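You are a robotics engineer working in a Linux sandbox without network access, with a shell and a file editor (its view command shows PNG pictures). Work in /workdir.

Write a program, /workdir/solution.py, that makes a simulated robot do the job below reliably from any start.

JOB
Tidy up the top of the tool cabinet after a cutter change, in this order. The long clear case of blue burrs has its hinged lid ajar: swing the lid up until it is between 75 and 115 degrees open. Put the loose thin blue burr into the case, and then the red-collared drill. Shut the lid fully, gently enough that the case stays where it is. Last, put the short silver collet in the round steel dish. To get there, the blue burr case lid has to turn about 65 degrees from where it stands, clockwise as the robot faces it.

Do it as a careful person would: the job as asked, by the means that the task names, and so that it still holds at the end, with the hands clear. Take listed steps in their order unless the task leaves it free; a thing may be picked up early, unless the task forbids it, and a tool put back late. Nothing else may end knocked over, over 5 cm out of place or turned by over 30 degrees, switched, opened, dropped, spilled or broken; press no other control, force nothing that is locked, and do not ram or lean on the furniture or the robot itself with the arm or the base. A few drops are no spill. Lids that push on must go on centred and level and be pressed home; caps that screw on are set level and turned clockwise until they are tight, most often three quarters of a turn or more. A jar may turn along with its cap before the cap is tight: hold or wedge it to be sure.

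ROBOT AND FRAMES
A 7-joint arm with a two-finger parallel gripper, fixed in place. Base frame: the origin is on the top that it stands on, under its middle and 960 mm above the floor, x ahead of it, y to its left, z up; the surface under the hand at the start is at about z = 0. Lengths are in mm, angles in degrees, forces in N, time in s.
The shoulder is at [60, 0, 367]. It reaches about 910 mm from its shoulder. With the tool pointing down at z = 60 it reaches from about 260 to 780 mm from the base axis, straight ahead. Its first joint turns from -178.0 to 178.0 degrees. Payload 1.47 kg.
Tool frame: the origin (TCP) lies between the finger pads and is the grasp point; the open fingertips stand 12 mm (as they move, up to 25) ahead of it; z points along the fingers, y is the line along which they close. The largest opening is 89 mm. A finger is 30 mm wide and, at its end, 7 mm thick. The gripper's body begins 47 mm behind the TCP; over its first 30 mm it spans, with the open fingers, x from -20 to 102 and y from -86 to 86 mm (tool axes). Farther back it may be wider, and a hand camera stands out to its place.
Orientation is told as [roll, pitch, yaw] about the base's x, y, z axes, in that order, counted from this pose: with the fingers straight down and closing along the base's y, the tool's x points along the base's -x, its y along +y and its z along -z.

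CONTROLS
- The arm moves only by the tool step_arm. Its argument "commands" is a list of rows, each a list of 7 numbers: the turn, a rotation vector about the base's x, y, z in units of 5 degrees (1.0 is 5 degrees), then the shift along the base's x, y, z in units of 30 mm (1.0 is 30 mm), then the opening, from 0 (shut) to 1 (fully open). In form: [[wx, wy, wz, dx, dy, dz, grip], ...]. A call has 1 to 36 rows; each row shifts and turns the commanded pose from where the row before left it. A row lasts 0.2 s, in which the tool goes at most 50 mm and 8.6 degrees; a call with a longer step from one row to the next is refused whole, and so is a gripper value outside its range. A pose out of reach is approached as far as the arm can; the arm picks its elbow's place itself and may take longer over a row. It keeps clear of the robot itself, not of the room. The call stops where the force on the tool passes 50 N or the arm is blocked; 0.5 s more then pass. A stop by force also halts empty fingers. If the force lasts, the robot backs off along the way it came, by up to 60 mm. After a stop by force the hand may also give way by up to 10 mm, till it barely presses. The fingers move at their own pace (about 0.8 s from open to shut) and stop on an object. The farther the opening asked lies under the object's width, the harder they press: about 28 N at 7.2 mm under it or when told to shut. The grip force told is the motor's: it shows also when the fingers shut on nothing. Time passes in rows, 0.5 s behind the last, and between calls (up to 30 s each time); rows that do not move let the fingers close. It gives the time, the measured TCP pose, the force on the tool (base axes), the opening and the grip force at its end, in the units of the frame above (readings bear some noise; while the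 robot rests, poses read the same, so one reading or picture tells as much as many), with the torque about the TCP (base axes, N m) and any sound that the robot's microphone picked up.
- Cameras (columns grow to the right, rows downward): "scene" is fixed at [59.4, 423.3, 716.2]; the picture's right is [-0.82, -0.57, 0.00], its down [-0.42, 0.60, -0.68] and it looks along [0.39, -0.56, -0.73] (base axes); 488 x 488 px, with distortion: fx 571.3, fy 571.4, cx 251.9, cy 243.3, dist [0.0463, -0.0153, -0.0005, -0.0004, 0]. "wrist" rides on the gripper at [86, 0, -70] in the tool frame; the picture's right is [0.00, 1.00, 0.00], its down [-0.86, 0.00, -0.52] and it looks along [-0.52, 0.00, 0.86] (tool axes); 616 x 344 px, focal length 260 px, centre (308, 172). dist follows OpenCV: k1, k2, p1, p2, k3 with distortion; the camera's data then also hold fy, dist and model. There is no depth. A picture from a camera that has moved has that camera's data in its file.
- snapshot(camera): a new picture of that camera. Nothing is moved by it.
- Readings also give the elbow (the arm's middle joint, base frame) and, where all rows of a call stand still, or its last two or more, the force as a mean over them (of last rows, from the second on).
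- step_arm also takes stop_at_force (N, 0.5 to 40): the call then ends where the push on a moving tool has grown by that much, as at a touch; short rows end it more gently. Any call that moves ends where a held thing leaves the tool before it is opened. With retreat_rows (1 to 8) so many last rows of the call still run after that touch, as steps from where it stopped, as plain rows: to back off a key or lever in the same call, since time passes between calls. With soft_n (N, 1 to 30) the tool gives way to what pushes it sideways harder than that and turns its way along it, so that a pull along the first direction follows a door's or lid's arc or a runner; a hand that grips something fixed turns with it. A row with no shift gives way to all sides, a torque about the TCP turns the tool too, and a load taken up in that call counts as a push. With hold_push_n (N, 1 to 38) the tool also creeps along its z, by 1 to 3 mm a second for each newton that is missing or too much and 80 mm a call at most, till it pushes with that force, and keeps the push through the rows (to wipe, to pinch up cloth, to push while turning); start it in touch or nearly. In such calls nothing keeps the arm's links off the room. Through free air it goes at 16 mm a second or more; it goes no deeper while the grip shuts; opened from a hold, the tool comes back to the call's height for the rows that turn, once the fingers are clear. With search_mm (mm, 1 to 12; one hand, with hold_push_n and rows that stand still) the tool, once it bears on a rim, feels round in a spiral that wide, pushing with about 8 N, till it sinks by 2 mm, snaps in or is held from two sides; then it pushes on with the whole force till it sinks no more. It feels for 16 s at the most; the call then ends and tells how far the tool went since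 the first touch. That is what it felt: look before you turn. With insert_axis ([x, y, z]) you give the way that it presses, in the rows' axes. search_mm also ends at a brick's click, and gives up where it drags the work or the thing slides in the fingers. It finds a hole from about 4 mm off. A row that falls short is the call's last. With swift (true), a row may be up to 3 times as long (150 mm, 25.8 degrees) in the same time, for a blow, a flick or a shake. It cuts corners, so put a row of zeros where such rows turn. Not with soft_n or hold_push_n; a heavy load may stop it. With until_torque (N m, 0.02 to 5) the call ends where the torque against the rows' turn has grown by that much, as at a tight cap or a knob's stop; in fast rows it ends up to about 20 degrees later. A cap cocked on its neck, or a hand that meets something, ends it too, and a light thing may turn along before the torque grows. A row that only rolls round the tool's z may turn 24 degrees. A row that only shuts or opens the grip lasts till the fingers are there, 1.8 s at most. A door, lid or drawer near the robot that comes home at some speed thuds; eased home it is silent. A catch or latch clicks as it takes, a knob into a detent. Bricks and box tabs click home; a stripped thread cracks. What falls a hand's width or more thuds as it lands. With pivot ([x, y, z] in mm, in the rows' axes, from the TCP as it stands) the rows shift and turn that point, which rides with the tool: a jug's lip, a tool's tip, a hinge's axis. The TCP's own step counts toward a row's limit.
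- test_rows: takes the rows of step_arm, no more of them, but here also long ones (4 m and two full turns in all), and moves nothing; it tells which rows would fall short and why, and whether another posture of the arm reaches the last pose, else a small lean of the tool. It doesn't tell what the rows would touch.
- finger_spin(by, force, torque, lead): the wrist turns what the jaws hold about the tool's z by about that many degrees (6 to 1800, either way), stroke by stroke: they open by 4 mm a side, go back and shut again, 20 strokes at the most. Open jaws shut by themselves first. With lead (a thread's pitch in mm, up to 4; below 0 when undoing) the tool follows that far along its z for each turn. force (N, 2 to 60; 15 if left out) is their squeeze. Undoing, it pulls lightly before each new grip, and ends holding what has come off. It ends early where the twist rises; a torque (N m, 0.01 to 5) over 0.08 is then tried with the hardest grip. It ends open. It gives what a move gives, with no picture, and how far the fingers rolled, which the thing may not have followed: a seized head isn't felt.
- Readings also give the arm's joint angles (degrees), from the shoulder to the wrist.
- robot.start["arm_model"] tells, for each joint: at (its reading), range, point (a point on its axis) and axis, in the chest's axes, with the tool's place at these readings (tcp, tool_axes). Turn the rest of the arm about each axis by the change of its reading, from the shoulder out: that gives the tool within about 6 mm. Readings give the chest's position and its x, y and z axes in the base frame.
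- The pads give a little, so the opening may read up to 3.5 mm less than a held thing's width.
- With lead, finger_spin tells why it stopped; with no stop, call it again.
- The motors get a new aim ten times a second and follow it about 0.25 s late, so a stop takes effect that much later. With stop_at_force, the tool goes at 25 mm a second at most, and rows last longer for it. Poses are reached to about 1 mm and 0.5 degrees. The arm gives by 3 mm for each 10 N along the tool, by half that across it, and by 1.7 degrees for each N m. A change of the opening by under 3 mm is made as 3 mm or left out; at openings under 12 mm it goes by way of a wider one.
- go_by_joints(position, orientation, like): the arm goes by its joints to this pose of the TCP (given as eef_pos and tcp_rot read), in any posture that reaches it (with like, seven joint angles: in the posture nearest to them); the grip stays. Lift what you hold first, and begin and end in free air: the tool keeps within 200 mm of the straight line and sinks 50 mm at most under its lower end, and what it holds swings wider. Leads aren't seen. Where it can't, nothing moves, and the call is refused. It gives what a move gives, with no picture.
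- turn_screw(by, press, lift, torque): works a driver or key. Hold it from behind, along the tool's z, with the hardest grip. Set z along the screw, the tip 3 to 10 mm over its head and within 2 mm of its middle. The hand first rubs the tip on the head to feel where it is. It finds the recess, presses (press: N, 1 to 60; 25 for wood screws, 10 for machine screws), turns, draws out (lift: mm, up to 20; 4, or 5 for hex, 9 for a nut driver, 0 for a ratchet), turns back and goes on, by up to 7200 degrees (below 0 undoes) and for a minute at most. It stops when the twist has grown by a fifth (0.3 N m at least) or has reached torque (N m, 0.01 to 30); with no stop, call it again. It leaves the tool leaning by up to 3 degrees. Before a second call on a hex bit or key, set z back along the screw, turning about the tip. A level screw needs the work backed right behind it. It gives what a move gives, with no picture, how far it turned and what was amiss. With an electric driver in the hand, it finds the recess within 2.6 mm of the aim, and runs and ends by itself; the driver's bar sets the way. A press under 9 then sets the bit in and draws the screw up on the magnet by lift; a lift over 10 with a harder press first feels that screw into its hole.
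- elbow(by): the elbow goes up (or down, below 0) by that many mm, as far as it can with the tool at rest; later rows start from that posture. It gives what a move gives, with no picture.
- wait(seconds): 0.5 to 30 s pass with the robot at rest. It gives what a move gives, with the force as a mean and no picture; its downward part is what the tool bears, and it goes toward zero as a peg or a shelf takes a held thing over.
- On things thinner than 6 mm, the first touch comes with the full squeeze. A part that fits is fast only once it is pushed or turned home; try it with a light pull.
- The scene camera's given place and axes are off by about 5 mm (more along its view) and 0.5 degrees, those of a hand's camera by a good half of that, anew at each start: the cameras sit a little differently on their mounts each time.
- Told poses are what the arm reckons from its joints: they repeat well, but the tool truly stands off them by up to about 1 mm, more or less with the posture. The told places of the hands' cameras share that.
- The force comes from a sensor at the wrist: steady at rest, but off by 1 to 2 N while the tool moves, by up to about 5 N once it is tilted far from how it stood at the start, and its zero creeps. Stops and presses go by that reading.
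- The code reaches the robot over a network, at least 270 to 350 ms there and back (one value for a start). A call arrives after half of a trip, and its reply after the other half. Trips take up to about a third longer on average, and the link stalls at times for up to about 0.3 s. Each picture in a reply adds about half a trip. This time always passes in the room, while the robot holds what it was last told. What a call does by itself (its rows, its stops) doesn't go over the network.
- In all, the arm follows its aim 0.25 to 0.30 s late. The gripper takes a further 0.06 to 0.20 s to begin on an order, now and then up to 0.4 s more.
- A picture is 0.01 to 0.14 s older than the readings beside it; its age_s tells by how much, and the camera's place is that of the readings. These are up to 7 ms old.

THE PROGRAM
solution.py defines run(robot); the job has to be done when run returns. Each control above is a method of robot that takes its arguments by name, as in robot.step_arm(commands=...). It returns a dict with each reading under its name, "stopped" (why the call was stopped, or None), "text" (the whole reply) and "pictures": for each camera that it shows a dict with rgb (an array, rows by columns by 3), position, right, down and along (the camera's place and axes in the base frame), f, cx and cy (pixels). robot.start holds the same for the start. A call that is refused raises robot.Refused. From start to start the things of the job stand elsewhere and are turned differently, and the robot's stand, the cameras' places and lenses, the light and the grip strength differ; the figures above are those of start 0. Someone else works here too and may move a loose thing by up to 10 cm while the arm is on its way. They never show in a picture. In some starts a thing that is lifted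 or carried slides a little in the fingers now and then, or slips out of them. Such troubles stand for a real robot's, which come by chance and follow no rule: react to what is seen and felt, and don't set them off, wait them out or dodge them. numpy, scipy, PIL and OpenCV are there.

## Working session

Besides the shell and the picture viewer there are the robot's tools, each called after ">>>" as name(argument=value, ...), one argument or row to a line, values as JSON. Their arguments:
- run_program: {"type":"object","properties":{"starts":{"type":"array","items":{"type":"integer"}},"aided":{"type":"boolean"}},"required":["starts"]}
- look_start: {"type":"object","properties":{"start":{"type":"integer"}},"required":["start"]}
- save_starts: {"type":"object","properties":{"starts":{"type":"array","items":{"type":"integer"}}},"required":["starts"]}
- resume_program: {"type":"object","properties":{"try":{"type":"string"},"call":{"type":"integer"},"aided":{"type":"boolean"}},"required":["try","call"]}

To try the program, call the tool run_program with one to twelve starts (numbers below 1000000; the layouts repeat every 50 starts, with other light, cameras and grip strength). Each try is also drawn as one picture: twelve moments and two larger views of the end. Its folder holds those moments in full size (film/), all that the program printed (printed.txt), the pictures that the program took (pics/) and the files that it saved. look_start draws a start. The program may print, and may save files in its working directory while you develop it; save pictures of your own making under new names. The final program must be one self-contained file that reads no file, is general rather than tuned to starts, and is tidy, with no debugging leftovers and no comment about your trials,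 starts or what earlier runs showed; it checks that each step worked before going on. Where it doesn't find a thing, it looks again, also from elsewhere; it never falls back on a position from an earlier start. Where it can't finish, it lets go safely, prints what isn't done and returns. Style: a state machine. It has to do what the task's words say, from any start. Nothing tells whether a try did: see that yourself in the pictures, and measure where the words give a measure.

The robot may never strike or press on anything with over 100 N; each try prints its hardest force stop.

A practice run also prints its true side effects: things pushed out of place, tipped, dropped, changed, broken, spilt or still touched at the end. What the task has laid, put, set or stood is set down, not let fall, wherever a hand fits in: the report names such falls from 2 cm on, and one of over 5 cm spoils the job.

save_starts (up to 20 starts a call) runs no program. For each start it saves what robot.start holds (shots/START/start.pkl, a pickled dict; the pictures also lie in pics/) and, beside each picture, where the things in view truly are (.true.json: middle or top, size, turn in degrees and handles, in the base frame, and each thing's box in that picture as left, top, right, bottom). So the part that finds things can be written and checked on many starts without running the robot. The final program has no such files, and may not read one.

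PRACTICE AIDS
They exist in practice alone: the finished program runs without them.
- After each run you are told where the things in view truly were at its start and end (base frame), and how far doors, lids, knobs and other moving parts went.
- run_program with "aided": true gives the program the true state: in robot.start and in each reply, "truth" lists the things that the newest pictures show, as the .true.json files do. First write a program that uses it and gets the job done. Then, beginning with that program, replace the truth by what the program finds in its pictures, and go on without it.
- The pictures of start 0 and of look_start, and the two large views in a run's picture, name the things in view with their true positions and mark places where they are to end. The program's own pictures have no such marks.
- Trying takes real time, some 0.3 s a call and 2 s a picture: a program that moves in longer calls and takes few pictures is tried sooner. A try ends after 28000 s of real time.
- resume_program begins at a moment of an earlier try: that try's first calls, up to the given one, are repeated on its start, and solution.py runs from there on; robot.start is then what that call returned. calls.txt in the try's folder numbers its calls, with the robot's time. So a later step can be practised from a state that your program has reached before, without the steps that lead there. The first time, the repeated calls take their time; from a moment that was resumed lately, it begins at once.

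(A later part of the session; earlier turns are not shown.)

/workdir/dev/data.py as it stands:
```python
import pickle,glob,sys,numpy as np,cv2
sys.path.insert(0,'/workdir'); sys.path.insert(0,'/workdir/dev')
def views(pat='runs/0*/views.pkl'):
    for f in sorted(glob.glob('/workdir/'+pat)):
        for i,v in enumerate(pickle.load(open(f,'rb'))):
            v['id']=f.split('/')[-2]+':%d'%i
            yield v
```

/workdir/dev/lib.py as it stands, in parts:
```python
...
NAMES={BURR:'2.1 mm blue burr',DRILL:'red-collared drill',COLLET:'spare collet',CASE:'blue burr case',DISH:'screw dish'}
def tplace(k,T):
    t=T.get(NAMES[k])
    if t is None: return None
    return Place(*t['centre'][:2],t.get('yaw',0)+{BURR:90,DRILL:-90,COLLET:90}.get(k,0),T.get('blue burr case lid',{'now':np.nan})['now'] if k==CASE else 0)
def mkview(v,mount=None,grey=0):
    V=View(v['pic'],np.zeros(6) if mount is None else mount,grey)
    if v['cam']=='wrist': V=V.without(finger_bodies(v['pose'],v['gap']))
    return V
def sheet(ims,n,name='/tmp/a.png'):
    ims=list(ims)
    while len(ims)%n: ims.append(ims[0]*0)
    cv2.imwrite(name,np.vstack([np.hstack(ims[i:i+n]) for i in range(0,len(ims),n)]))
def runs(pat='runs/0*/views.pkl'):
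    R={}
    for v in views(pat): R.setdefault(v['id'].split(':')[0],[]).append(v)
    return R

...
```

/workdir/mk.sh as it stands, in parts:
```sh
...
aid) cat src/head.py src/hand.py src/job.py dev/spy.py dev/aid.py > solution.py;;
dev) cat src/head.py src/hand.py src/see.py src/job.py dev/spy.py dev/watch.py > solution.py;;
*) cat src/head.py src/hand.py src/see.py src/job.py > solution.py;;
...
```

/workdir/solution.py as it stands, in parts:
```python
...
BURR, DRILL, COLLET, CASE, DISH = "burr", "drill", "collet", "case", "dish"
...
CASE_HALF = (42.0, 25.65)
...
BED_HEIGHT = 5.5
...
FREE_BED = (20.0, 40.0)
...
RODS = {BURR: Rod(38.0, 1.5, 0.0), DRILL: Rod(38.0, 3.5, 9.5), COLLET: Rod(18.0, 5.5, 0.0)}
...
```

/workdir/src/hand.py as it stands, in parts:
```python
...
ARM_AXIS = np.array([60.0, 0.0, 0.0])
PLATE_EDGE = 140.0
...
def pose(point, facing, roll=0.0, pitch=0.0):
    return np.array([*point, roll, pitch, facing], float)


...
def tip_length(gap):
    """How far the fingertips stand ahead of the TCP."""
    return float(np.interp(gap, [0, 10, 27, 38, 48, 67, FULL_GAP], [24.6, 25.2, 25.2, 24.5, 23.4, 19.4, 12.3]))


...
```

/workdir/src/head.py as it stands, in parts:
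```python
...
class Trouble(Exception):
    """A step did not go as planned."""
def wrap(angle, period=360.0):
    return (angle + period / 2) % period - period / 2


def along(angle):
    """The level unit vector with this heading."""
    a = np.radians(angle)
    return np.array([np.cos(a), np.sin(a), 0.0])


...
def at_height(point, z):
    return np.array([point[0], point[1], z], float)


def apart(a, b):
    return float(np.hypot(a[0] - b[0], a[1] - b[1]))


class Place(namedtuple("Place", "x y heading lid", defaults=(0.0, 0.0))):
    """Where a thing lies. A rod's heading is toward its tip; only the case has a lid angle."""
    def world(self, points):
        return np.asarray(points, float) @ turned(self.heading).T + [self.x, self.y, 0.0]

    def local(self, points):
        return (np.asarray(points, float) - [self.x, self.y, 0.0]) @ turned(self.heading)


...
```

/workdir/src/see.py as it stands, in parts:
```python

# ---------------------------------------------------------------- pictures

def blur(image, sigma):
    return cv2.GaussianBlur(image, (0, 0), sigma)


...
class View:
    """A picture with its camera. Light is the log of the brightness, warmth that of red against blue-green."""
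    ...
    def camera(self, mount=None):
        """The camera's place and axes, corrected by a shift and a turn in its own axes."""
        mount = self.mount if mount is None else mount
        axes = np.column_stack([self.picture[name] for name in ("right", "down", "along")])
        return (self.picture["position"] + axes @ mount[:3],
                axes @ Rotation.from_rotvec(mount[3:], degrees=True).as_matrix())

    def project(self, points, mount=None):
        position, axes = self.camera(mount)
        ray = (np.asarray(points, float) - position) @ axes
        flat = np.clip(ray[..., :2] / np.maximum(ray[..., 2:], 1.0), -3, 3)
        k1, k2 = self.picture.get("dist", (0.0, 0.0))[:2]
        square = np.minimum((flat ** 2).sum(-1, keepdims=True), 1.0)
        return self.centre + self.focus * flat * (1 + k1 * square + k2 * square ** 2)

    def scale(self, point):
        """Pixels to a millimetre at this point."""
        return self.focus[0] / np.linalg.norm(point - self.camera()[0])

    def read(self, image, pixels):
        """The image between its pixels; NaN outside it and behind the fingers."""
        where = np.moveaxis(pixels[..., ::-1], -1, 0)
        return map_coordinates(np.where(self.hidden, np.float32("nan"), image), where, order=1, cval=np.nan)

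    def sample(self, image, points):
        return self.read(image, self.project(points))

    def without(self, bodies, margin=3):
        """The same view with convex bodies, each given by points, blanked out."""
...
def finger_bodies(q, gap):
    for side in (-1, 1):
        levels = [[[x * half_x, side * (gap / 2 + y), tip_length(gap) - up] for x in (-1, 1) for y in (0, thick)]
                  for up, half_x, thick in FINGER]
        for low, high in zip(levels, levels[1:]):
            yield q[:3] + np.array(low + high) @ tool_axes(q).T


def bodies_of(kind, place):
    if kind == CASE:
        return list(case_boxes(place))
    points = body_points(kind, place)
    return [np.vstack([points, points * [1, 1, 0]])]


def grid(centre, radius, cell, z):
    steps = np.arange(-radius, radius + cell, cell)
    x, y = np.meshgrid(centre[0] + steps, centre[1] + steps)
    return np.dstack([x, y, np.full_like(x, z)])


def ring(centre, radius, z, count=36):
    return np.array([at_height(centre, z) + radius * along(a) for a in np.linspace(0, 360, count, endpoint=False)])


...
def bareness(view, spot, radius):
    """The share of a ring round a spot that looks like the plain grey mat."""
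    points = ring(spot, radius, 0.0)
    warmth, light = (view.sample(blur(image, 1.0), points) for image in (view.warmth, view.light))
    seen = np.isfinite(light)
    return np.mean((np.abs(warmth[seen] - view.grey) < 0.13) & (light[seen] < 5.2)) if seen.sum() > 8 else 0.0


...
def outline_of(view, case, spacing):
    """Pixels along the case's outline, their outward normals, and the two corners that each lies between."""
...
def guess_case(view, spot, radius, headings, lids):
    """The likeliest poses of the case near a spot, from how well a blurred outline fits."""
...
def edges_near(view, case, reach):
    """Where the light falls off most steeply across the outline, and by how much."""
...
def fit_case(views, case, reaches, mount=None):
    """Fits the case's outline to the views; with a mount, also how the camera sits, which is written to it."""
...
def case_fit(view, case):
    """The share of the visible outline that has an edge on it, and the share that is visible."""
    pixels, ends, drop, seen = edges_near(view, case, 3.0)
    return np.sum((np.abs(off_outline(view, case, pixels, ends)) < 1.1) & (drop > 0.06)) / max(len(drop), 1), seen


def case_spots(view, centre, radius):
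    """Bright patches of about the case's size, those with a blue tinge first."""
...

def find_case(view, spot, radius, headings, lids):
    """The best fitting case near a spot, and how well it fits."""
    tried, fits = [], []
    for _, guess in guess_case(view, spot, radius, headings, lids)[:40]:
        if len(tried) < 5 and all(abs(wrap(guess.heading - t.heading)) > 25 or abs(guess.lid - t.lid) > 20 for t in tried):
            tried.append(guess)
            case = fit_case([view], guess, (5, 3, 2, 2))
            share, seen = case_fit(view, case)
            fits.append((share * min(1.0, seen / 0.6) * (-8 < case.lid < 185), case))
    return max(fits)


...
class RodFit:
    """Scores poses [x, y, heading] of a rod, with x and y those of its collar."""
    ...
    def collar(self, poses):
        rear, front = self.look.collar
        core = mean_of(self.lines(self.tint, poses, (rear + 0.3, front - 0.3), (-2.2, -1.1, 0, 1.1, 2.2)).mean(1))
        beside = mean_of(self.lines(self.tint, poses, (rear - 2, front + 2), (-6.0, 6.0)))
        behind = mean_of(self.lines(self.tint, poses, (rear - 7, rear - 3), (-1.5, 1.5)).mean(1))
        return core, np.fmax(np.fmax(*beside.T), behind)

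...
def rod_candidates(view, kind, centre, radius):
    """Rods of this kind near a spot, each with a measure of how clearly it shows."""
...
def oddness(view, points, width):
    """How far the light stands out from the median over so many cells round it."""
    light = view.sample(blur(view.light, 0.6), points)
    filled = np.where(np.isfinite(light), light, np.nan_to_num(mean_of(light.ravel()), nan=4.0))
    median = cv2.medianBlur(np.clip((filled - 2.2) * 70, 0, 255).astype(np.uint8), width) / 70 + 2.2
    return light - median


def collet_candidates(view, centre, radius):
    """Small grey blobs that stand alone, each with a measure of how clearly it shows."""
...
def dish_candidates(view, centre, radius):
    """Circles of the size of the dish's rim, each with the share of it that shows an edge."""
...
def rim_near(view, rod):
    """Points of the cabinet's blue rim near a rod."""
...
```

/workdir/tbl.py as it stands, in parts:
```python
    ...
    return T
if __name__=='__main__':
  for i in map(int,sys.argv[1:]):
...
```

```bash
cd /workdir; python3 - <<'E'
s=open('src/see.py').read()
s+='''

# ---------------------------------------------------------------- the eyes

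CLEAR_ENOUGH = {BURR: 0.5, DRILL: 0.5, COLLET: 0.06, DISH: 0.55}
ALL_HEADINGS, ALL_LIDS = range(0, 360, 10), range(0, 176, 15)


def on_plate(place):
    return place[0] < PLATE_EDGE and -150 < place[1] < 240


def grey_round(views, case):
    """The warmth of the mat round the case."""
    points = np.vstack([ring(case, radius, 0.0) for radius in (70, 85, 100)])
    return float(np.nanmedian([view.sample(blur(view.warmth, 1.0), points) for view in views]))


class Eyes:
    """Takes pictures and finds the things in them."""

    def __init__(self, robot, hand):
        self.robot, self.hand = robot, hand
        self.mount = np.zeros(6)
        self.calibrated = False
        self.grey = {"wrist": 0.0, "scene": 0.0}
        self.rim = np.empty((0, 3))

    def view(self, camera, mount):
        return View(self.robot.snapshot(camera=camera)["pictures"][camera], mount, self.grey[camera])

    def scene(self):
        return self.view("scene", np.zeros(6))

    def wrist(self):
        fingers = finger_bodies(self.hand.pose, self.hand.gap)
        return self.view("wrist", self.mount).without(fingers, 3 if self.calibrated else 8)

    def calibrate(self, views, case):
        """Measures the case from several sides, and with it how the wrist camera sits on its mount."""
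        fits = []
        for flip, lid in product((0, 180), (case.lid, 30.0)):
            mount = np.zeros(6)
            for view in views:
                view.mount = mount
            fit = fit_case(views, case._replace(heading=case.heading + flip, lid=lid), (9, 6, 4, 3, 2, 2), mount)
            fits.append((np.mean([case_fit(view, fit)[0] for view in views]), fit, tuple(mount)))
        share, case, self.mount[:] = max(fits)
        if share < 0.75:
            self.mount[:] = 0.0
            raise Trouble("the views of the case do not agree")
        for view in views:
            view.mount = self.mount
        self.grey["wrist"] = grey_round(views, case)
        self.calibrated = True
        return case

    def survey(self, view, places, kinds):
        """Rough places of these things in the scene picture, where they are not already known better."""
        seen = {}
        for kind in kinds:
            others = {**places, **seen}
            found = self.anywhere(kind, view, ARM_AXIS + [240, 0, 0], 560.0, others, 12.0)
            if found is not None:
                seen[kind] = found
                if kind == CASE:
                    view.grey = self.grey["scene"] = grey_round([view], found)
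        return {kind: place for kind, place in seen.items() if kind not in places or apart(place, places[kind]) > 20}

    def search(self, kind, view, places):
        """Looks for a thing all over a wrist picture."""
        position, axes = view.camera()
        centre = position - axes[:, 2] * position[2] / axes[2, 2]
        return self.anywhere(kind, view, centre, 0.95 * position[2], places, 3.0)

    def anywhere(self, kind, view, centre, radius, places, margin):
        near = places.get(kind)
        if kind == CASE:
            return self.case_anywhere(view, centre, radius, near)
        if near is None and places:
            near = np.mean([place[:2] for place in places.values()], axis=0)
        return self.likeliest(kind, view, centre, radius, places, margin, near)

    def case_anywhere(self, view, centre, radius, near):
        spots = case_spots(view, centre, radius)[:4]
        headings = near.heading + np.arange(-40, 41, 10) if self.calibrated else ALL_HEADINGS
        fits = [(0.0, None)]
        for spot in ([near] if near else []) + spots:
            if not on_plate(spot):
                fits.append(find_case(view, spot, 21.0, headings, ALL_LIDS, near if self.calibrated else None))
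            if fits[-1][0] > 0.85:
                break
        share, case = max(fits, key=lambda fit: fit[0])
        return case if share > 0.65 else None

    def likeliest(self, kind, view, centre, radius, places, margin, near):
        if kind == DISH:
            candidates = dish_candidates(view, centre, radius)
        elif kind == COLLET:
            bodies = [body for k, place in places.items() if k != kind for body in bodies_of(k, place)]
            view = view.without(bodies, int(margin * view.scale(at_height(centre, 0))) + 1)
            candidates = collet_candidates(view, centre, radius)
        else:
            candidates = rod_candidates(view, kind, centre, radius)
        best, found = -np.inf, None
        for score, place in candidates:
            if score < CLEAR_ENOUGH[kind] or on_plate(place):
                continue
            if kind != DISH and CASE in places and np.all(np.abs(places[CASE].local(at_height(place, 0))[:2]) < CASE_HALF):
                continue
            bare = bareness(view, place, 60.0 if kind == DISH else 26.0)
            score += 0.3 * bare - (0.0 if near is None else apart(place, near) / 1000)
            if bare > 0.4 and score > best:
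                best, found = score, place
        return found

    def find(self, kind, view, places, radius):
        """Looks for a thing close to where it is thought to be."""
        near = places[kind]
        if kind == CASE:
            case = fit_case([view], near, (4, 2, 2))
            share, seen = case_fit(view, case)
            return case if share > 0.55 and seen > 0.15 and apart(case, near) < radius else None
        return self.likeliest(kind, view, near, radius, places, 3.0, near)

    def note_rim(self, view, rod):
        self.rim = np.vstack([self.rim, rim_near(view, rod)])

    def in_hand(self, kind, view, guess):
        """Where a held rod is, in the hand's level axes; None if it does not show."""
        q, view = self.hand.pose, copy(view)
        view.hidden = np.zeros_like(view.hidden)
        frame = Place(q[0], q[1], q[5])
        fitter = RodFit(view, kind, self.hand.tip_height() + (2.0 if kind == BURR else 2.5))
        if kind == BURR:
            line = frame.world([[x, fitter.middle * np.sign(guess.heading), 0] for x in np.arange(-18, 18, 0.5)])
            poses = np.column_stack([line[:, :2], np.full(len(line), q[5] + guess.heading)])
            rod, colour, _ = fitter.fit(line[np.nanargmax(fitter.score(poses))], q[5] + guess.heading + np.arange(-24, 25, 4))
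            middle = frame.local(at_height(rod, 0))
            return Place(middle[0], 0.0, rod.heading - q[5]) if colour > 0.15 else None
        steps = np.arange(-24, 24, 0.25)
        tint = view.sample(fitter.tint, frame.world([[[x, y, fitter.z] for y in (-1, 0, 1)] for x in steps])).mean(1)
        tint = np.nan_to_num(tint - view.grey)
        window = np.abs(steps - steps[np.convolve(tint, np.ones(33), "same").argmax()]) < 9
        red = window & (tint > 0.5 * tint[window].max())
        if tint[window].max() < 0.2:
            return None
        return Place(steps[red].mean() - fitter.middle * along(guess.heading)[0], 0.0, guess.heading)

    def in_case(self, kind, view, case):
        """Where a rod's collar lies in the free part of the case, in the case's axes; or None."""
        fitter = RodFit(view, kind, BED_HEIGHT + RODS[kind].radius)
        spots = np.array([[x, y, 0] for x in np.arange(FREE_BED[0] + 3.5, FREE_BED[1], 0.5) for y in range(-20, 21)])
        poses = np.column_stack([case.world(spots)[:, :2], np.full(len(spots), case.heading + 90)])
        tint = np.nan_to_num(fitter.collar(poses)[0] - view.grey * fitter.look.warm)
        return Place(*spots[tint.argmax(), :2]) if tint.max() > 0.25 else None

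    def dish_clutter(self, view, dish):
        """How many square millimetres of the dish's floor are covered: in its middle, and in all."""
        points = grid(dish, 30.0, 0.7, 4.0)
        covered = np.abs(np.nan_to_num(oddness(view, points, 37))) > 0.1
        distance = np.linalg.norm(points[..., :2] - dish[:2], axis=2)
        return np.array([covered[distance < r].sum() * 0.7 ** 2 for r in (13.0, 28.0)])
'''
s=s.replace('''def find_case(view, spot, radius, headings, lids):
    """The best fitting case near a spot, and how well it fits."""
    tried, fits = [], []
    for _, guess in guess_case(view, spot, radius, headings, lids)[:40]:
        if len(tried) < 5 and all(abs(wrap(guess.heading - t.heading)) > 25 or abs(guess.lid - t.lid) > 20 for t in tried):
            tried.append(guess)
            case = fit_case([view], guess, (5, 3, 2, 2))
            share, seen = case_fit(view, case)
            fits.append((share * min(1.0, seen / 0.6) * (-8 < case.lid < 185), case))
    return max(fits)
''','''def find_case(view, spot, radius, headings, lids, known):
    """How well the best fitting case near a spot fits, and that case."""
    starts, fits = [], []
    for _, guess in guess_case(view, spot, radius, headings, lids)[:40]:
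        if all(abs(wrap(guess.heading - other.heading)) > 25 or abs(guess.lid - other.lid) > 20 for other in starts):
            starts.append(guess)
    for guess in starts[:5] + ([known] if known else []):
        case = fit_case([view], guess, (5, 3, 2, 2))
        share, seen = case_fit(view, case)
        fits.append((share * min(1.0, seen / 0.6) * (-8 < case.lid < 185), case))
    return max(fits)
''')
open('src/see.py','w').write(s)
E
cd dev; cat > replay.py <<'E'
from lib import *
import time,warnings
warnings.simplefilter('error',RuntimeWarning)
class FR:
    def snapshot(s,camera): return {'pictures':{camera:s.v['pic']}}
class FH:
    def tip_height(s): return s.pose[2]-tip_length(s.gap)
def err(k,p,t):
    if p is None: return 'NONE' if t is not None else 'none-ok'
    if t is None: return 'FALSE?'+str(np.round(p))
    l=t.local(at_height(p,0)); e=[l[0],l[1],wrap(p.heading-t.heading,180 if k==COLLET else 360)*(k!=DISH),p.lid-t.lid]
    return '('+' '.join('%.1f'%x for x in e[:{CASE:4,DISH:2}.get(k,3)])+')'
pat=sys.argv[1] if len(sys.argv)>1 else 'runs/0*/views.pkl'
only=sys.argv[2].split(',') if len(sys.argv)>2 else None
for name,vs in runs(pat).items():
    r,h=FR(),FH(); E=Eyes(r,h); A={}; cal=[]; L={}; t0=time.time()
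    for v in vs:
        if v['state'][0].startswith('shut') and int(v['id'].split(':')[1])>32 and name.startswith('019'): continue
        r.v=v; h.pose,h.gap=v['pose'],v['gap']; A.update(v['truth']); P={k:tplace(k,A) for k in NAMES if NAMES[k] in A}
        if v['cam']=='scene': continue
        V=E.wrist(); n=v['id'].split(':')[1]
        for u in v['uses']:
            k=u[1]; t=tplace(k,v['truth']); Q=dict(P)
            if u[0]=='cal':
                cal.append(V)
                if len(cal)==4: L.setdefault('cal',[]).append(err(k,E.calibrate(cal,first),P[k])+str(E.mount.round(1))+' g%.2f'%E.grey['wrist'])
                continue
            if only and k not in only and E.calibrated: continue
            if u[0]=='search':
                if u[2]: Q[k]=Place(*u[2])
                else: Q.pop(k,0)
                p=E.search(k,V,Q); L.setdefault(k,[]).append(n+'s'+err(k,p,t))
                if k==CASE and not cal: first=p
                if k==DISH and p: L[k].append(str(E.dish_clutter(V,p).round()))
            elif u[0]=='find':
                Q[k]=Place(*u[2]); p=E.find(k,V,Q,u[3]); t=P[k] if apart(P[k],Q[k])<u[3] and (k==CASE or t) else None
                L.setdefault(k,[]).append(n+'f'+err(k,p,t))
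            elif u[0]=='hand':
                p=E.in_hand(k,V,Place(*u[2])); q=h.pose; m=Place(q[0],q[1],q[5]).local(at_height(P[k],0))
                L.setdefault(k,[]).append(n+'h'+('NONE' if p is None else '(%.1f %.0f)'%(p.x-m[0],wrap(p.heading-u[2][2]))))
            elif u[0]=='case':
                p=E.in_case(k,V,P[CASE]); m=P[CASE].local(at_height(P[k],0)); o=E.in_case(DRILL,V,P[CASE]) if k==BURR else None
                L.setdefault(k,[]).append(n+'c'+('NONE' if p is None else '(%.1f %.1f)'%(p.x-m[0],p.y-m[1]))+('FALSE' if o else ''))
    print(name,'%.0fs'%(time.time()-t0))
    for k,l in L.items(): print('  ',k,' '.join(l))
E
python3 replay.py
```

```text
013_start0 6s
   case 2s(-2.6 1.3 -0.3 -3.3) 6f(-1.1 -0.8 -0.0 0.5) 7s(-0.8 -0.5 -0.1 0.2) 11f(-0.8 -0.6 0.1 -0.1) 12s(-0.9 -0.4 -0.1 0.2) 16f(0.0 -0.3 0.2 10.8) 17s(-0.8 -0.5 -0.0 0.3) 18s(-0.8 -0.5 0.0 0.2) 19f(-1.1 -0.0 -0.4 0.8) 20s(-1.4 -0.9 -0.2 0.5)
   cal (-0.9 -1.0 -0.0 -0.2)[ 1.6 -0.8 -3.6  0.1  0.1 -0.2] g-0.02
   burr 8s(2.6 -0.2 0.5) 9f(3.5 0.4 -0.2) 10f(3.1 0.0 -1.8) 11h(0.4 0) 12c(-0.5 0.9)
   drill 13s(-1.4 -0.1 0.2) 14f(-1.4 0.4 1.0) 15f(-1.5 -0.1 1.8) 16h(-2.3 0) 17c(-0.1 8.4)
   dish 21s(0.4 -0.5) [  0. 426.] 25s(0.4 -0.5) [  0. 280.]
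   collet 22s(1.0 0.9 11.0) 23f(1.1 0.1 2.8) 24fFALSE?[342. -34. 117.   0.] 26s(1.2 -0.6 2.4) 27s(2.3 0.2 6.9) 28f(1.4 0.4 3.5) 29f(4.1 -0.4 2.2)
014_start0 9s
   case 2s(-2.7 1.3 -0.3 -3.0) 6f(-1.0 -0.8 -0.1 0.3) 7s(-0.7 -0.6 0.2 0.1)
   cal (-0.9 -1.0 -0.1 -0.2)[ 1.5 -0.8 -3.6  0.1  0.1 -0.1] g-0.02
   burr 8s(3.0 0.0 -0.2) 9f(3.0 0.4 -1.0) 10f(3.3 0.4 -2.2) 12s(1.4 0.3 1.0) 13f(2.5 0.7 0.2) 14fnone-ok 15s(-2.5 -1.0 -179.8) 16s(-3.3 -1.5 179.5) 17f(-2.8 -0.8 -179.8) 18f(-3.3 -0.8 -179.8) 20s(-2.5 -0.7 -179.0) 21f(-2.8 -0.8 -179.0) 22f(-2.8 -0.8 -179.8) 23s(-2.1 -0.8 -177.8) 24f(-2.2 -1.0 -179.0) 25f(-1.9 -1.0 -179.0) 27s(-2.9 -0.6 -179.0) 28f(-2.4 -0.7 -179.8) 29f(-2.0 -0.8 -179.0) 31s(1.5 1.1 0.0) 32f(1.3 1.1 -1.5) 33f(3.0 1.3 -0.8) 35s(2.2 1.3 0.0) 36f(2.0 1.2 -1.5) 37f(1.0 1.1 -1.5) 39s(1.6 1.4 0.0)
019_start1 7s
   case 2s(1.9 1.0 0.1 13.0) 6f(-0.2 -0.3 0.5 -0.3) 7s(0.3 0.8 -0.0 0.2) 11f(0.3 1.5 0.1 -1.0) 12s(0.2 0.5 -0.1 0.2) 16f(1.5 1.5 0.3 -2.9) 17s(0.7 0.5 -0.0 0.5) 18s(0.6 0.5 -0.0 0.5) 19f(0.1 0.2 -0.0 0.3) 20s(-0.3 1.0 -0.1 0.4)
   cal (0.2 0.3 0.2 -0.0)[ 0.1  1.   3.9  0.1 -0.   0. ] g0.01
   burr 8s(1.2 0.6 0.5) 9f(2.0 0.7 -1.0) 10f(1.8 1.2 -0.2) 11h(0.2 -1) 12c(-0.8 1.3)
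   drill 13s(0.5 -0.2 -0.5) 14f(-0.0 -0.1 1.8) 15f(-0.9 0.1 1.8) 16h(-0.2 0) 17c(-0.0 8.8)
   dish 21s(-1.4 -0.9) [  0. 365.] 25f(-0.5 -1.0) 26s(-2.2 -0.8) [250. 509.]
   collet 22s(-0.1 1.0 7.8) 23f(0.6 0.6 6.5) 24f(4.8 0.3 6.4)
019_start13 10s
   case 2s(2.3 -0.0 0.3 -1.0) 6f(-0.8 0.5 0.4 -0.3) 7s(-0.9 -0.5 0.4 -0.1) 15f(-0.6 -0.4 0.3 0.6) 16s(-0.8 -0.4 0.3 -0.2) 20f(-0.9 -1.6 0.4 18.1) 21sNONE 22sNONE 23f(-1.6 1.3 0.3 2.4) 24s(-1.2 0.3 0.5 0.4)
   cal (-1.0 0.2 0.4 -0.1)[-0.6 -2.9 -3.3 -0.2 -0.2 -0. ] g0.04
   burr 8s(0.4 0.0 1.2) 9f(0.5 -0.5 2.0) 10fnone-ok 11s(1.2 0.9 1.0) 12s(0.7 0.3 1.8) 13f(4.0 0.3 1.0) 14f(1.8 0.8 0.2) 15h(2.0 2) 16c(-0.6 2.3)
   drill 17s(1.0 -1.6 -3.5) 18f(0.8 -0.9 -0.5) 19f(1.6 -0.4 0.8) 20h(0.3 0) 21c(-1.4 9.8)
   dish 25s(2.3 -2.7) [  0. 330.] 29f(1.7 -2.7) 30s(0.8 -2.2) [252. 621.]
   collet 26s(-3.1 1.8 25.6) 27f(1.6 1.0 1.1) 28f(-1.7 1.2 7.9)
019_start15 13s
   case 2s(-3.7 -6.2 179.6 11.2) 6f(2.1 -1.0 -0.8 0.2) 7s(0.5 -0.7 -0.4 -22.2) 14f(0.9 -0.7 -0.4 2.7) 15s(0.6 -0.7 -0.4 -22.9) 19f(1.0 -0.5 -0.5 -25.9) 20s(0.7 -0.7 -0.7 66.1) 21s(0.7 -0.6 -0.7 66.1) 22f(1.1 -1.1 -0.5 0.9) 23s(1.2 -0.0 -0.7 3.7)
   cal (1.1 -0.3 -0.7 -0.3)[-0.9  2.8  7.8  0.1  0.   0.5] g-0.05
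   burr 8s(0.5 -0.8 0.5) 9f(0.3 -1.1 -1.8) 10f(0.7 -1.2 -1.5) 11s(0.2 -1.4 -2.0) 12f(0.1 -1.4 0.2) 13f(-0.1 -1.4 0.2) 14h(-0.9 1) 15c(1.4 1.3)
   drill 16s(0.4 -0.1 -5.8) 17f(0.5 2.0 2.5) 18f(0.4 1.2 1.0) 19h(-0.5 0) 20c(-1.1 9.7)
   dish 24s(2.3 0.5) [  0. 159.] 28s(2.2 -1.1) [  0. 248.] 33f(3.2 0.1) 34s(2.6 -0.7) [155. 413.]
   collet 25s(0.4 0.5 5.8) 26f(-2.1 -0.6 10.3) 27fnone-ok 29s(-0.3 0.1 5.9) 30s(-5.4 -3.3 16.1) 31f(-2.1 -0.5 6.3) 32f(-0.7 -2.5 -39.6)
019_start17 8s
   case 2s(-0.9 1.8 0.5 1.4) 6f(-0.9 1.1 0.4 0.1) 7s(-0.7 1.2 -0.3 0.1)
   cal (-0.5 1.3 0.3 -0.0)[-0.6 -0.2  2.2 -0.1  0.2  0.1] g0.11
   burr 8s(0.1 1.4 -0.2) 9f(0.8 1.0 0.5) 10f(0.9 1.4 1.2) 12s(0.3 1.3 -0.2) 13f(0.8 1.0 0.5) 14f(0.8 1.5 0.5) 16s(0.7 1.2 -0.2) 17f(0.7 1.0 1.2) 18f(0.9 1.6 0.5) 20s(0.7 1.3 -0.2) 21f(0.8 1.2 1.2) 22f(1.3 1.4 0.5) 24s(1.1 1.3 -0.2) 25f(0.8 1.0 1.2) 26f(0.7 1.3 1.2) 28s(1.0 1.3 0.5) 29f(0.7 1.2 1.2) 30f(0.9 1.3 0.5) 32s(0.7 1.3 -0.2) 33f(0.8 1.0 1.2) 34f(1.0 1.0 1.2) 36s(1.2 1.1 0.5) 37f(0.8 1.1 1.2) 38f(0.8 1.4 1.2) 40s(1.0 1.1 0.5) 41f(0.8 1.2 -0.2) 42f(0.8 1.0 0.5)
019_start2 8s
   case 2s(-1.2 -2.3 -0.5 -1.5) 6f(-0.6 -0.6 -0.4 0.0) 7s(-0.9 0.0 -0.4 -0.7) 11f(-0.9 0.6 -0.4 2.2) 12s(-1.2 0.2 -0.5 -37.8) 20fNONE 21s(-0.6 -0.6 -0.3 0.2) 22s(-0.7 -0.5 -0.3 0.2) 23f(-0.9 -0.3 -0.4 0.5) 25s(-1.0 -0.8 -0.2 0.3) 26f(-0.9 -0.3 -0.2 -0.4) 28s(-0.7 -0.4 0.2 0.1) 29f(-0.5 -0.4 0.2 0.1) 31s(-1.1 -0.5 -0.0 0.5) 32f(-1.5 -0.0 -0.0 0.3)
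   cal (-1.3 -0.1 -0.5 -1.2)[ 1.2  1.7  1.1 -0.  -0.2 -0. ] g0.05
   burr 8s(3.2 1.3 -0.2) 9f(2.6 1.7 -0.2) 10f(3.5 1.8 -0.2) 11h(2.7 -3) 12c(-1.5 1.6)
   drill 13s(-0.6 -2.0 -3.5) 14f(-0.5 -1.7 -0.5) 15fnone-ok 16s(0.6 -2.1 -6.5) 17s(0.8 -1.2 -0.5) 18f(0.4 -0.2 1.0) 19f(0.5 0.2 -0.5) 20h(-0.2 0) 21c(-0.2 -7.9)
019_start20 10s
   case 2s(-1.1 -1.1 -0.0 1.2) 6f(0.8 -0.1 0.0 0.1) 7s(1.3 -0.9 -0.5 -0.3) 11f(0.8 -1.2 -0.5 0.7) 12s(1.1 -0.9 -0.5 -0.3) 16f(0.6 -1.6 -0.4 -3.1) 17s(1.2 -0.8 -0.4 -0.1) 18s(1.2 -0.7 -0.4 0.0) 19f(1.7 1.1 -0.4 2.6) 20s(1.2 -0.6 -0.7 -0.1) 22s(1.2 -0.1 -0.7 0.2) 23f(1.5 0.4 -0.7 0.6) 24s(1.3 -1.0 -0.6 0.3) 26s(1.2 -1.0 -0.6 0.6) 27f(1.6 -0.6 -0.6 0.9) 28s(1.1 -0.1 -0.3 0.2) 30s(1.1 -0.4 -0.4 -0.5) 31f(1.5 0.3 -0.1 1.8) 32s(0.9 -0.3 -0.7 -0.6)
   cal (0.6 0.0 0.1 0.1)[ 1.2  1.4  0.7 -0.1 -0.  -0.2] g0.02
   burr 8s(0.8 -1.0 0.0) 9f(0.9 -1.5 0.8) 10f(1.4 -1.0 1.2) 11h(-0.3 2) 12c(0.9 2.0)
   drill 13s(0.1 -0.2 -4.8) 14f(-0.1 0.9 0.2) 15f(0.4 0.4 1.8) 16h(2.1 0) 17c(1.5 9.8)
019_start34 10s
   case 2s(-0.6 1.7 0.3 -4.1) 6f(0.9 -0.5 0.3 -0.5) 7s(0.8 -0.1 -0.3 -0.1) 14f(0.9 0.9 -0.2 1.9) 15s(0.7 -0.4 -0.3 -0.2) 19f(2.1 0.7 0.1 -11.7) 20s(1.1 -0.4 -0.2 0.1) 21s(1.1 -0.4 -0.2 0.2) 22f(0.8 -0.6 -0.2 0.3) 23s(0.6 0.1 -0.2 2.2)
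   cal (1.0 -0.3 0.3 0.5)[ 1.4  1.7 -1.6 -0.2 -0.   0. ] g-0.04
   burr 8s(2.0 0.1 -0.2) 9f(2.0 -0.4 0.5) 10f(3.0 -0.5 -0.2) 11s(2.6 -0.3 0.5) 12f(2.5 -0.2 1.2) 13f(2.8 0.3 2.0) 14h(1.2 0) 15c(0.1 1.3)
   drill 16s(-0.9 0.9 2.5) 17f(-0.4 -0.2 0.2) 18f(-0.5 -0.0 0.2) 19h(1.8 0) 20c(-0.5 10.9)
   dish 24s(1.2 -0.6) [  0. 297.] 28f(-0.1 -1.1) 29s(0.7 -0.9) [196. 617.]
   collet 25s(-0.4 0.6 7.5) 26f(0.0 0.3 8.3) 27fNONE
019_start37 7s
   case 2s(0.8 -0.8 0.7 5.6) 6f(-0.1 -2.2 1.1 -0.3) 7s(-0.0 -1.0 -0.2 -0.4) 11f(0.2 0.1 -0.3 3.9) 12s(-0.2 -1.0 -0.1 -0.3) 16f(0.1 -1.8 -0.4 0.0) 17s(-0.3 -1.6 0.0 0.3) 18s(-0.3 -1.7 -0.0 0.3) 19f(-1.0 -1.9 -0.0 0.6) 20s(-0.2 -1.1 0.0 -0.3)
   cal (-0.4 -1.1 0.8 -1.1)[-1.7 -2.6  1.7 -0.6  0.9 -0.1] g0.03
   burr 8s(0.9 1.5 0.5) 9f(1.5 1.6 1.2) 10f(1.4 2.2 -0.2) 11h(2.7 2) 12c(-0.1 1.7)
   drill 13s(0.3 -1.9 -3.5) 14f(0.7 -1.2 0.2) 15f(-0.1 -1.6 1.0) 16h(8.3 0) 17c(-0.0 8.8)
   dish 21s(-0.4 0.0) [  0. 162.] 25f(0.8 -2.6) 26s(-0.6 -3.1) [235. 617.]
   collet 22s(0.7 1.2 2.8) 23f(0.1 1.5 6.1) 24f(2.6 1.1 7.3)
019_start4 8s
   case 2s(-1.2 -3.6 0.2 -3.0) 6f(0.9 -0.2 -0.2 -0.0) 7s(0.6 0.9 -0.0 0.6) 11f(0.8 1.6 -0.5 0.5) 12s(1.2 0.9 -0.1 1.1) 16f(1.0 0.6 -0.4 4.6) 17s(2.1 -7.1 -0.2 -104.4) 18s(2.0 -7.1 -0.2 -104.6) 19f(1.0 -0.2 -0.3 0.6) 20s(1.1 0.7 -0.4 0.2)
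   cal (1.0 0.2 0.2 -0.7)[-3.8 -1.5 -1.1 -0.5 -0.1 -0. ] g-0.00
   burr 8s(0.1 0.7 0.2) 9f(0.3 0.6 1.8) 10f(0.4 1.0 1.0) 11h(0.1 -3) 12c(1.4 2.4)
   drill 13s(1.2 -1.4 -5.2) 14f(1.0 -0.8 -2.2) 15f(1.5 -0.6 -0.8) 16h(-0.1 0) 17c(0.8 10.2)
   dish 21s(2.6 1.3) [  0. 258.] 25f(3.6 -0.2) 26s(2.4 2.0) [192. 647.]
   collet 22s(-1.2 2.5 13.0) 23f(0.7 1.5 1.0) 24f(-1.3 1.8 7.7)
019_start9 5s
   case 2s(-0.0 1.5 -0.6 0.2) 6f(-0.2 -1.8 -0.1 -0.5) 7s(0.0 -0.8 -0.1 -0.1) 11f(0.3 -0.0 0.1 -0.8) 12s(0.1 -0.9 -0.1 -0.1) 16f(1.4 0.5 -0.1 12.6) 17s(0.5 -0.8 -0.2 0.4) 18s(0.4 -0.8 -0.2 0.4) 19f(-0.1 -1.5 -0.3 0.1) 20s(0.3 -0.8 -0.2 0.4)
   cal (0.0 -1.3 -0.6 -0.1)[2.2 1.2 1.1 0.  0.1 0.2] g0.07
   burr 8s(2.6 0.4 1.2) 9f(3.5 0.8 0.5) 10f(3.4 0.5 -1.0) 11h(0.7 1) 12c(-0.5 0.0)
   drill 13s(-1.5 -0.7 -3.5) 14f(-1.4 0.0 1.0) 15f(-1.0 -0.2 0.2) 16h(-2.7 0) 17c(-1.5 9.0)
   dish 21s(-2.2 0.5) [  0. 441.] 25f(-1.1 -0.1) 26s(-4.0 -1.3) [  0. 117.]
   collet 22s(1.7 1.0 9.0) 23f(1.8 0.6 3.2) 24f(3.3 -0.6 0.4)
```

```bash
cd /workdir/dev; cat > show.py <<'E'
from lib import *
def show(ids,n=4,S=2.2,half=(90,80),ctr=None):
    R=runs(); out=[]
    for s in ids:
        name,i,k=s.split(':'); name=[r for r in R if r.endswith(name)][-1]; v=R[name][int(i)]; V=mkview(v)
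        A={}
        for w in R[name][:int(i)+1]: A.update(w['truth'])
        u=np.clip(V.project(A[NAMES[k]]['centre']).astype(int),half,np.subtract((616,344),half))
        im=v['pic']['rgb'][u[1]-half[1]:u[1]+half[1],u[0]-half[0]:u[0]+half[0],::-1]
        im=cv2.resize(im,None,fx=S,fy=S,interpolation=cv2.INTER_CUBIC); cv2.putText(im,s,(3,15),0,.5,(0,255,255),1); out.append(im)
    sheet(out,n)
if __name__=='__main__': show(sys.argv[1:])
E
python3 show.py 019_start13:21:case 019_start15:7:case 019_start15:20:case 019_start2:12:case 019_start4:17:case 019_start2:20:case 019_start37:16:drill 019_start9:16:drill 013_start0:16:drill 019_start20:16:drill 019_start34:27:collet 019_start15:32:collet 013_start0:24:collet 019_start9:26:dish 019_start9:21:dish 019_start15:30:collet
```

```text
(no output)
```

View /tmp/a.png

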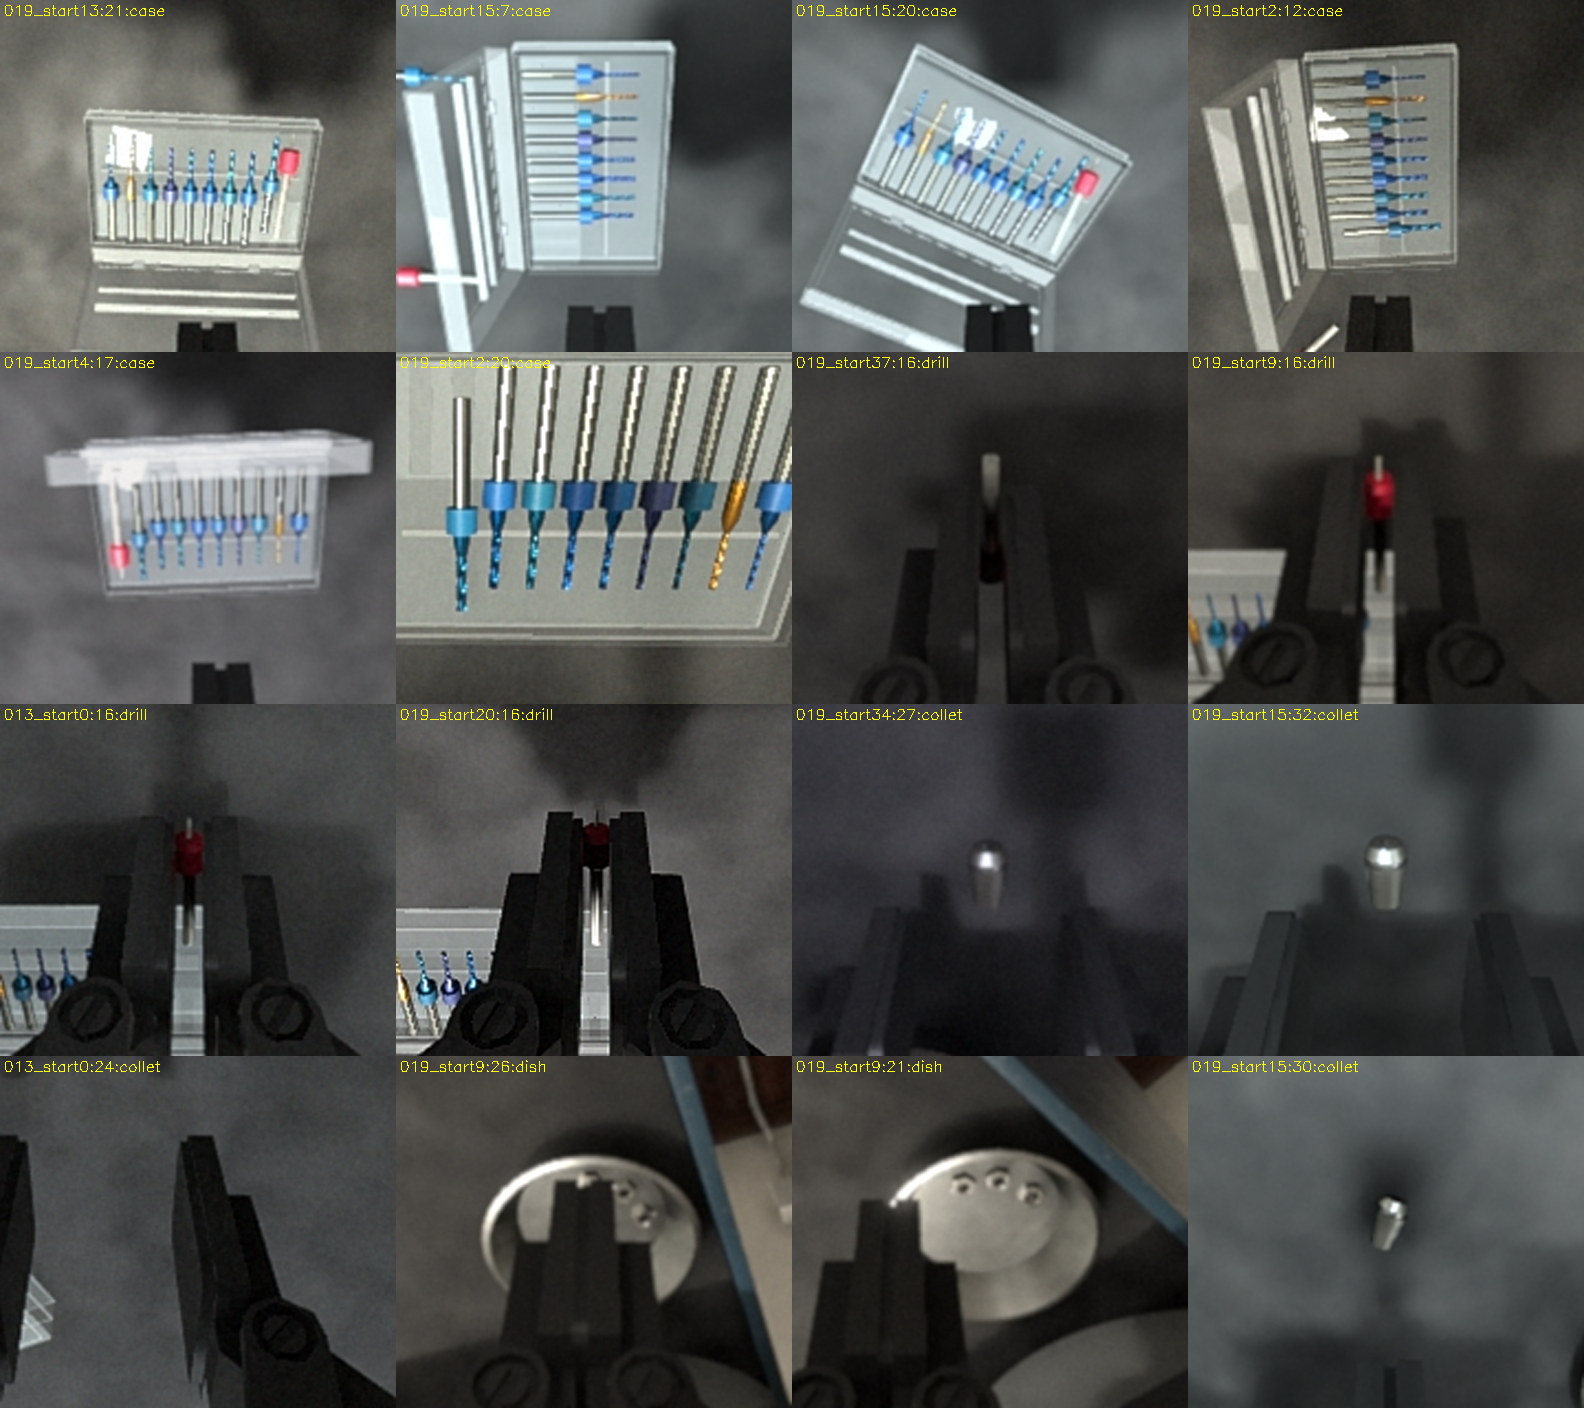

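```bash
cd /workdir/dev; cat > u.py <<'E'
from lib import *
M=pickle.load(open('mounts.pkl','rb')); M['013_start0']=np.array([1.6,-.8,-3.6,.1,.1,-.2])
out=[]
for v in views():
    for u in v['uses']:
        if u[0]=='hand' and u[1]==DRILL:
            V=View(v['pic'],M[v['id'].split(':')[0]],0); q=v['pose']; fr=Place(q[0],q[1],q[5]); z=q[2]-tip_length(v['gap'])+2.5
            t=v['truth'][NAMES[DRILL]]; m=fr.local(t['centre']); sg=along(u[2][2])[0]
            s=np.arange(-32,32,.1); P=fr.world([[[x,y,z] for x in s] for y in np.arange(-5,5,.1)])
            im=cv2.remap(v['pic']['rgb'][...,::-1].copy(),V.project(P).astype(np.float32),None,cv2.INTER_CUBIC); im=(255*(im/255)**.5).astype(np.uint8)
            w=V.sample(blur(V.warmth,.7),P)[40:60].mean(0)
            cv2.polylines(im,[np.c_[np.arange(len(s)),95-w*60].astype(np.int32)],False,(0,255,0))
            for c,col in((m[0],(0,255,255)),(u[2][0],(255,255,0))):
              for e in(5.2,13.8,-19): x=int((c+sg*e+32)*10); cv2.line(im,(x,0 if col[0] else 15),(x,15 if col[0] else 30),col)
            cv2.putText(im,v['id']+' z%.1f/%d tilt%d'%(z,t['centre'][2],t['tilt']),(3,50),0,.4,(0,255,255),1); out.append(im)
sheet(out,2)
E
python3 u.py
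```

```text
(no output)
```

View /tmp/a.png

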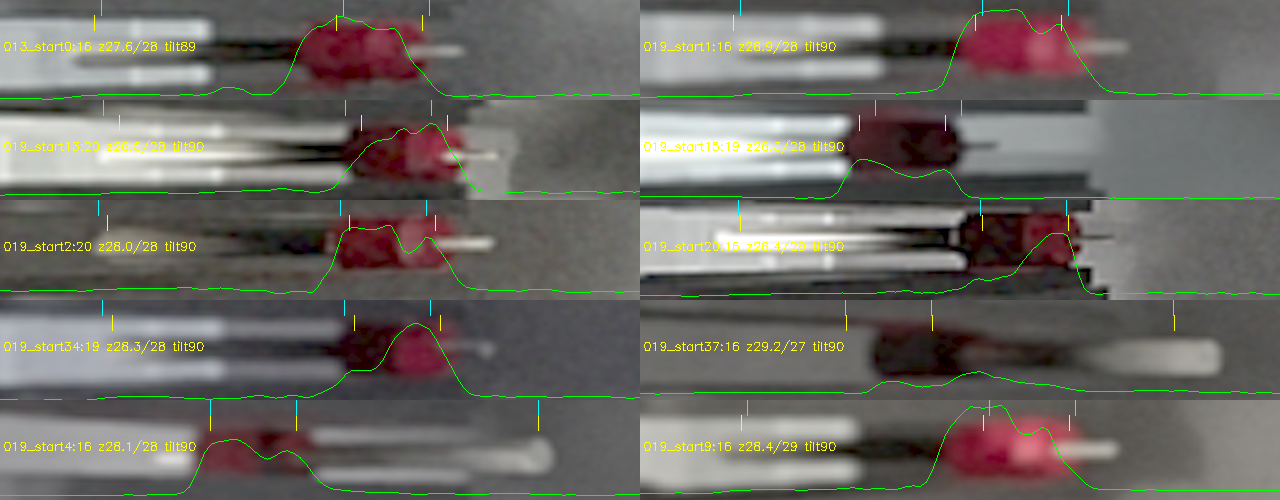

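```bash
cd /workdir/dev; cat > u.py <<'E'
from lib import *
R=runs(); out=[]
for name in('019_start37','019_start15','019_start2'):
    cal=[v for v in R[name] if any(u[0]=='cal' for u in v['uses'])]
    T=tplace(CASE,cal[0]['truth']); m=np.zeros(6); V=[mkview(v,m) for v in cal]
    c=fit_case(V,T,(9,6,4,3,2,2),m); print(c,T,m.round(2),[v['pic'].get('age_s') for v in cal],[v['pose'].round(1).tolist() for v in cal])
    for x in V:
        u=x.project(at_height(c,10)).astype(int); o=u-[70,62]; S=2.9
        im=cv2.resize(x.picture['rgb'][o[1]:o[1]+124,o[0]:o[0]+140,::-1],None,fx=S,fy=S,interpolation=cv2.INTER_CUBIC)
        for p in outline_of(x,c,2).pixels: cv2.circle(im,((p-o+.5)*S).astype(int),0,(0,0,255))
        for p in edges_near(x,c,3)[0]: cv2.circle(im,((p-o+.5)*S).astype(int),0,(0,255,0))
        out.append(im)
sheet(out,4)
E
python3 u.py
```

```text
Place(x=np.float64(346.1840337538261), y=np.float64(110.18170243430953), heading=np.float64(117.775471343358), lid=np.float64(28.70993586792904)) Place(x=345.0, y=110.0, heading=117.0, lid=29.9) [-1.77 -2.59  1.67 -0.61  0.92 -0.09] [0.022, 0.029, 0.04, 0.02] [[345.2, 109.5, 130.2, 0.0, 0.1, 21.2], [345.3, 110.3, 109.9, -0.1, 0.2, -58.9], [345.6, 109.7, 190.5, 0.1, 0.0, 21.1], [345.3, 110.1, 109.9, 0.1, 0.1, 101.3]]
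Place(x=np.float64(400.88721984764067), y=np.float64(205.27368499137475), heading=np.float64(-178.07489746779214), lid=np.float64(29.328727661796034)) Place(x=402.0, y=205.0, heading=-177.0, lid=29.9) [-0.72  2.53  7.89  0.02 -0.05  0.73] [0.126, 0.097, 0.118, 0.099] [[401.4, 205.1, 129.9, 0.2, 0.3, 30.8], [402.1, 205.3, 110.2, 0.0, 0.2, -49.3], [401.7, 204.7, 189.8, 0.0, -0.1, 31.0], [402.1, 204.8, 109.9, 0.1, -0.1, 110.9]]
Place(x=np.float64(332.97052627419106), y=np.float64(176.0924809766198), heading=np.float64(134.46881337386495), lid=np.float64(29.17182267205036)) Place(x=332.0, y=177.0, heading=135.0, lid=29.9) [ 1.27  1.79  0.88 -0.02 -0.22 -0.07] [0.101, 0.088, 0.089, 0.099] [[331.9, 176.6, 129.5, -0.2, 0.1, 33.1], [332.2, 176.9, 110.4, -0.2, 0.2, -47.2], [331.7, 176.6, 190.3, -0.1, 0.0, 33.1], [331.4, 176.5, 109.6, 0.0, -0.1, 113.0]]
```

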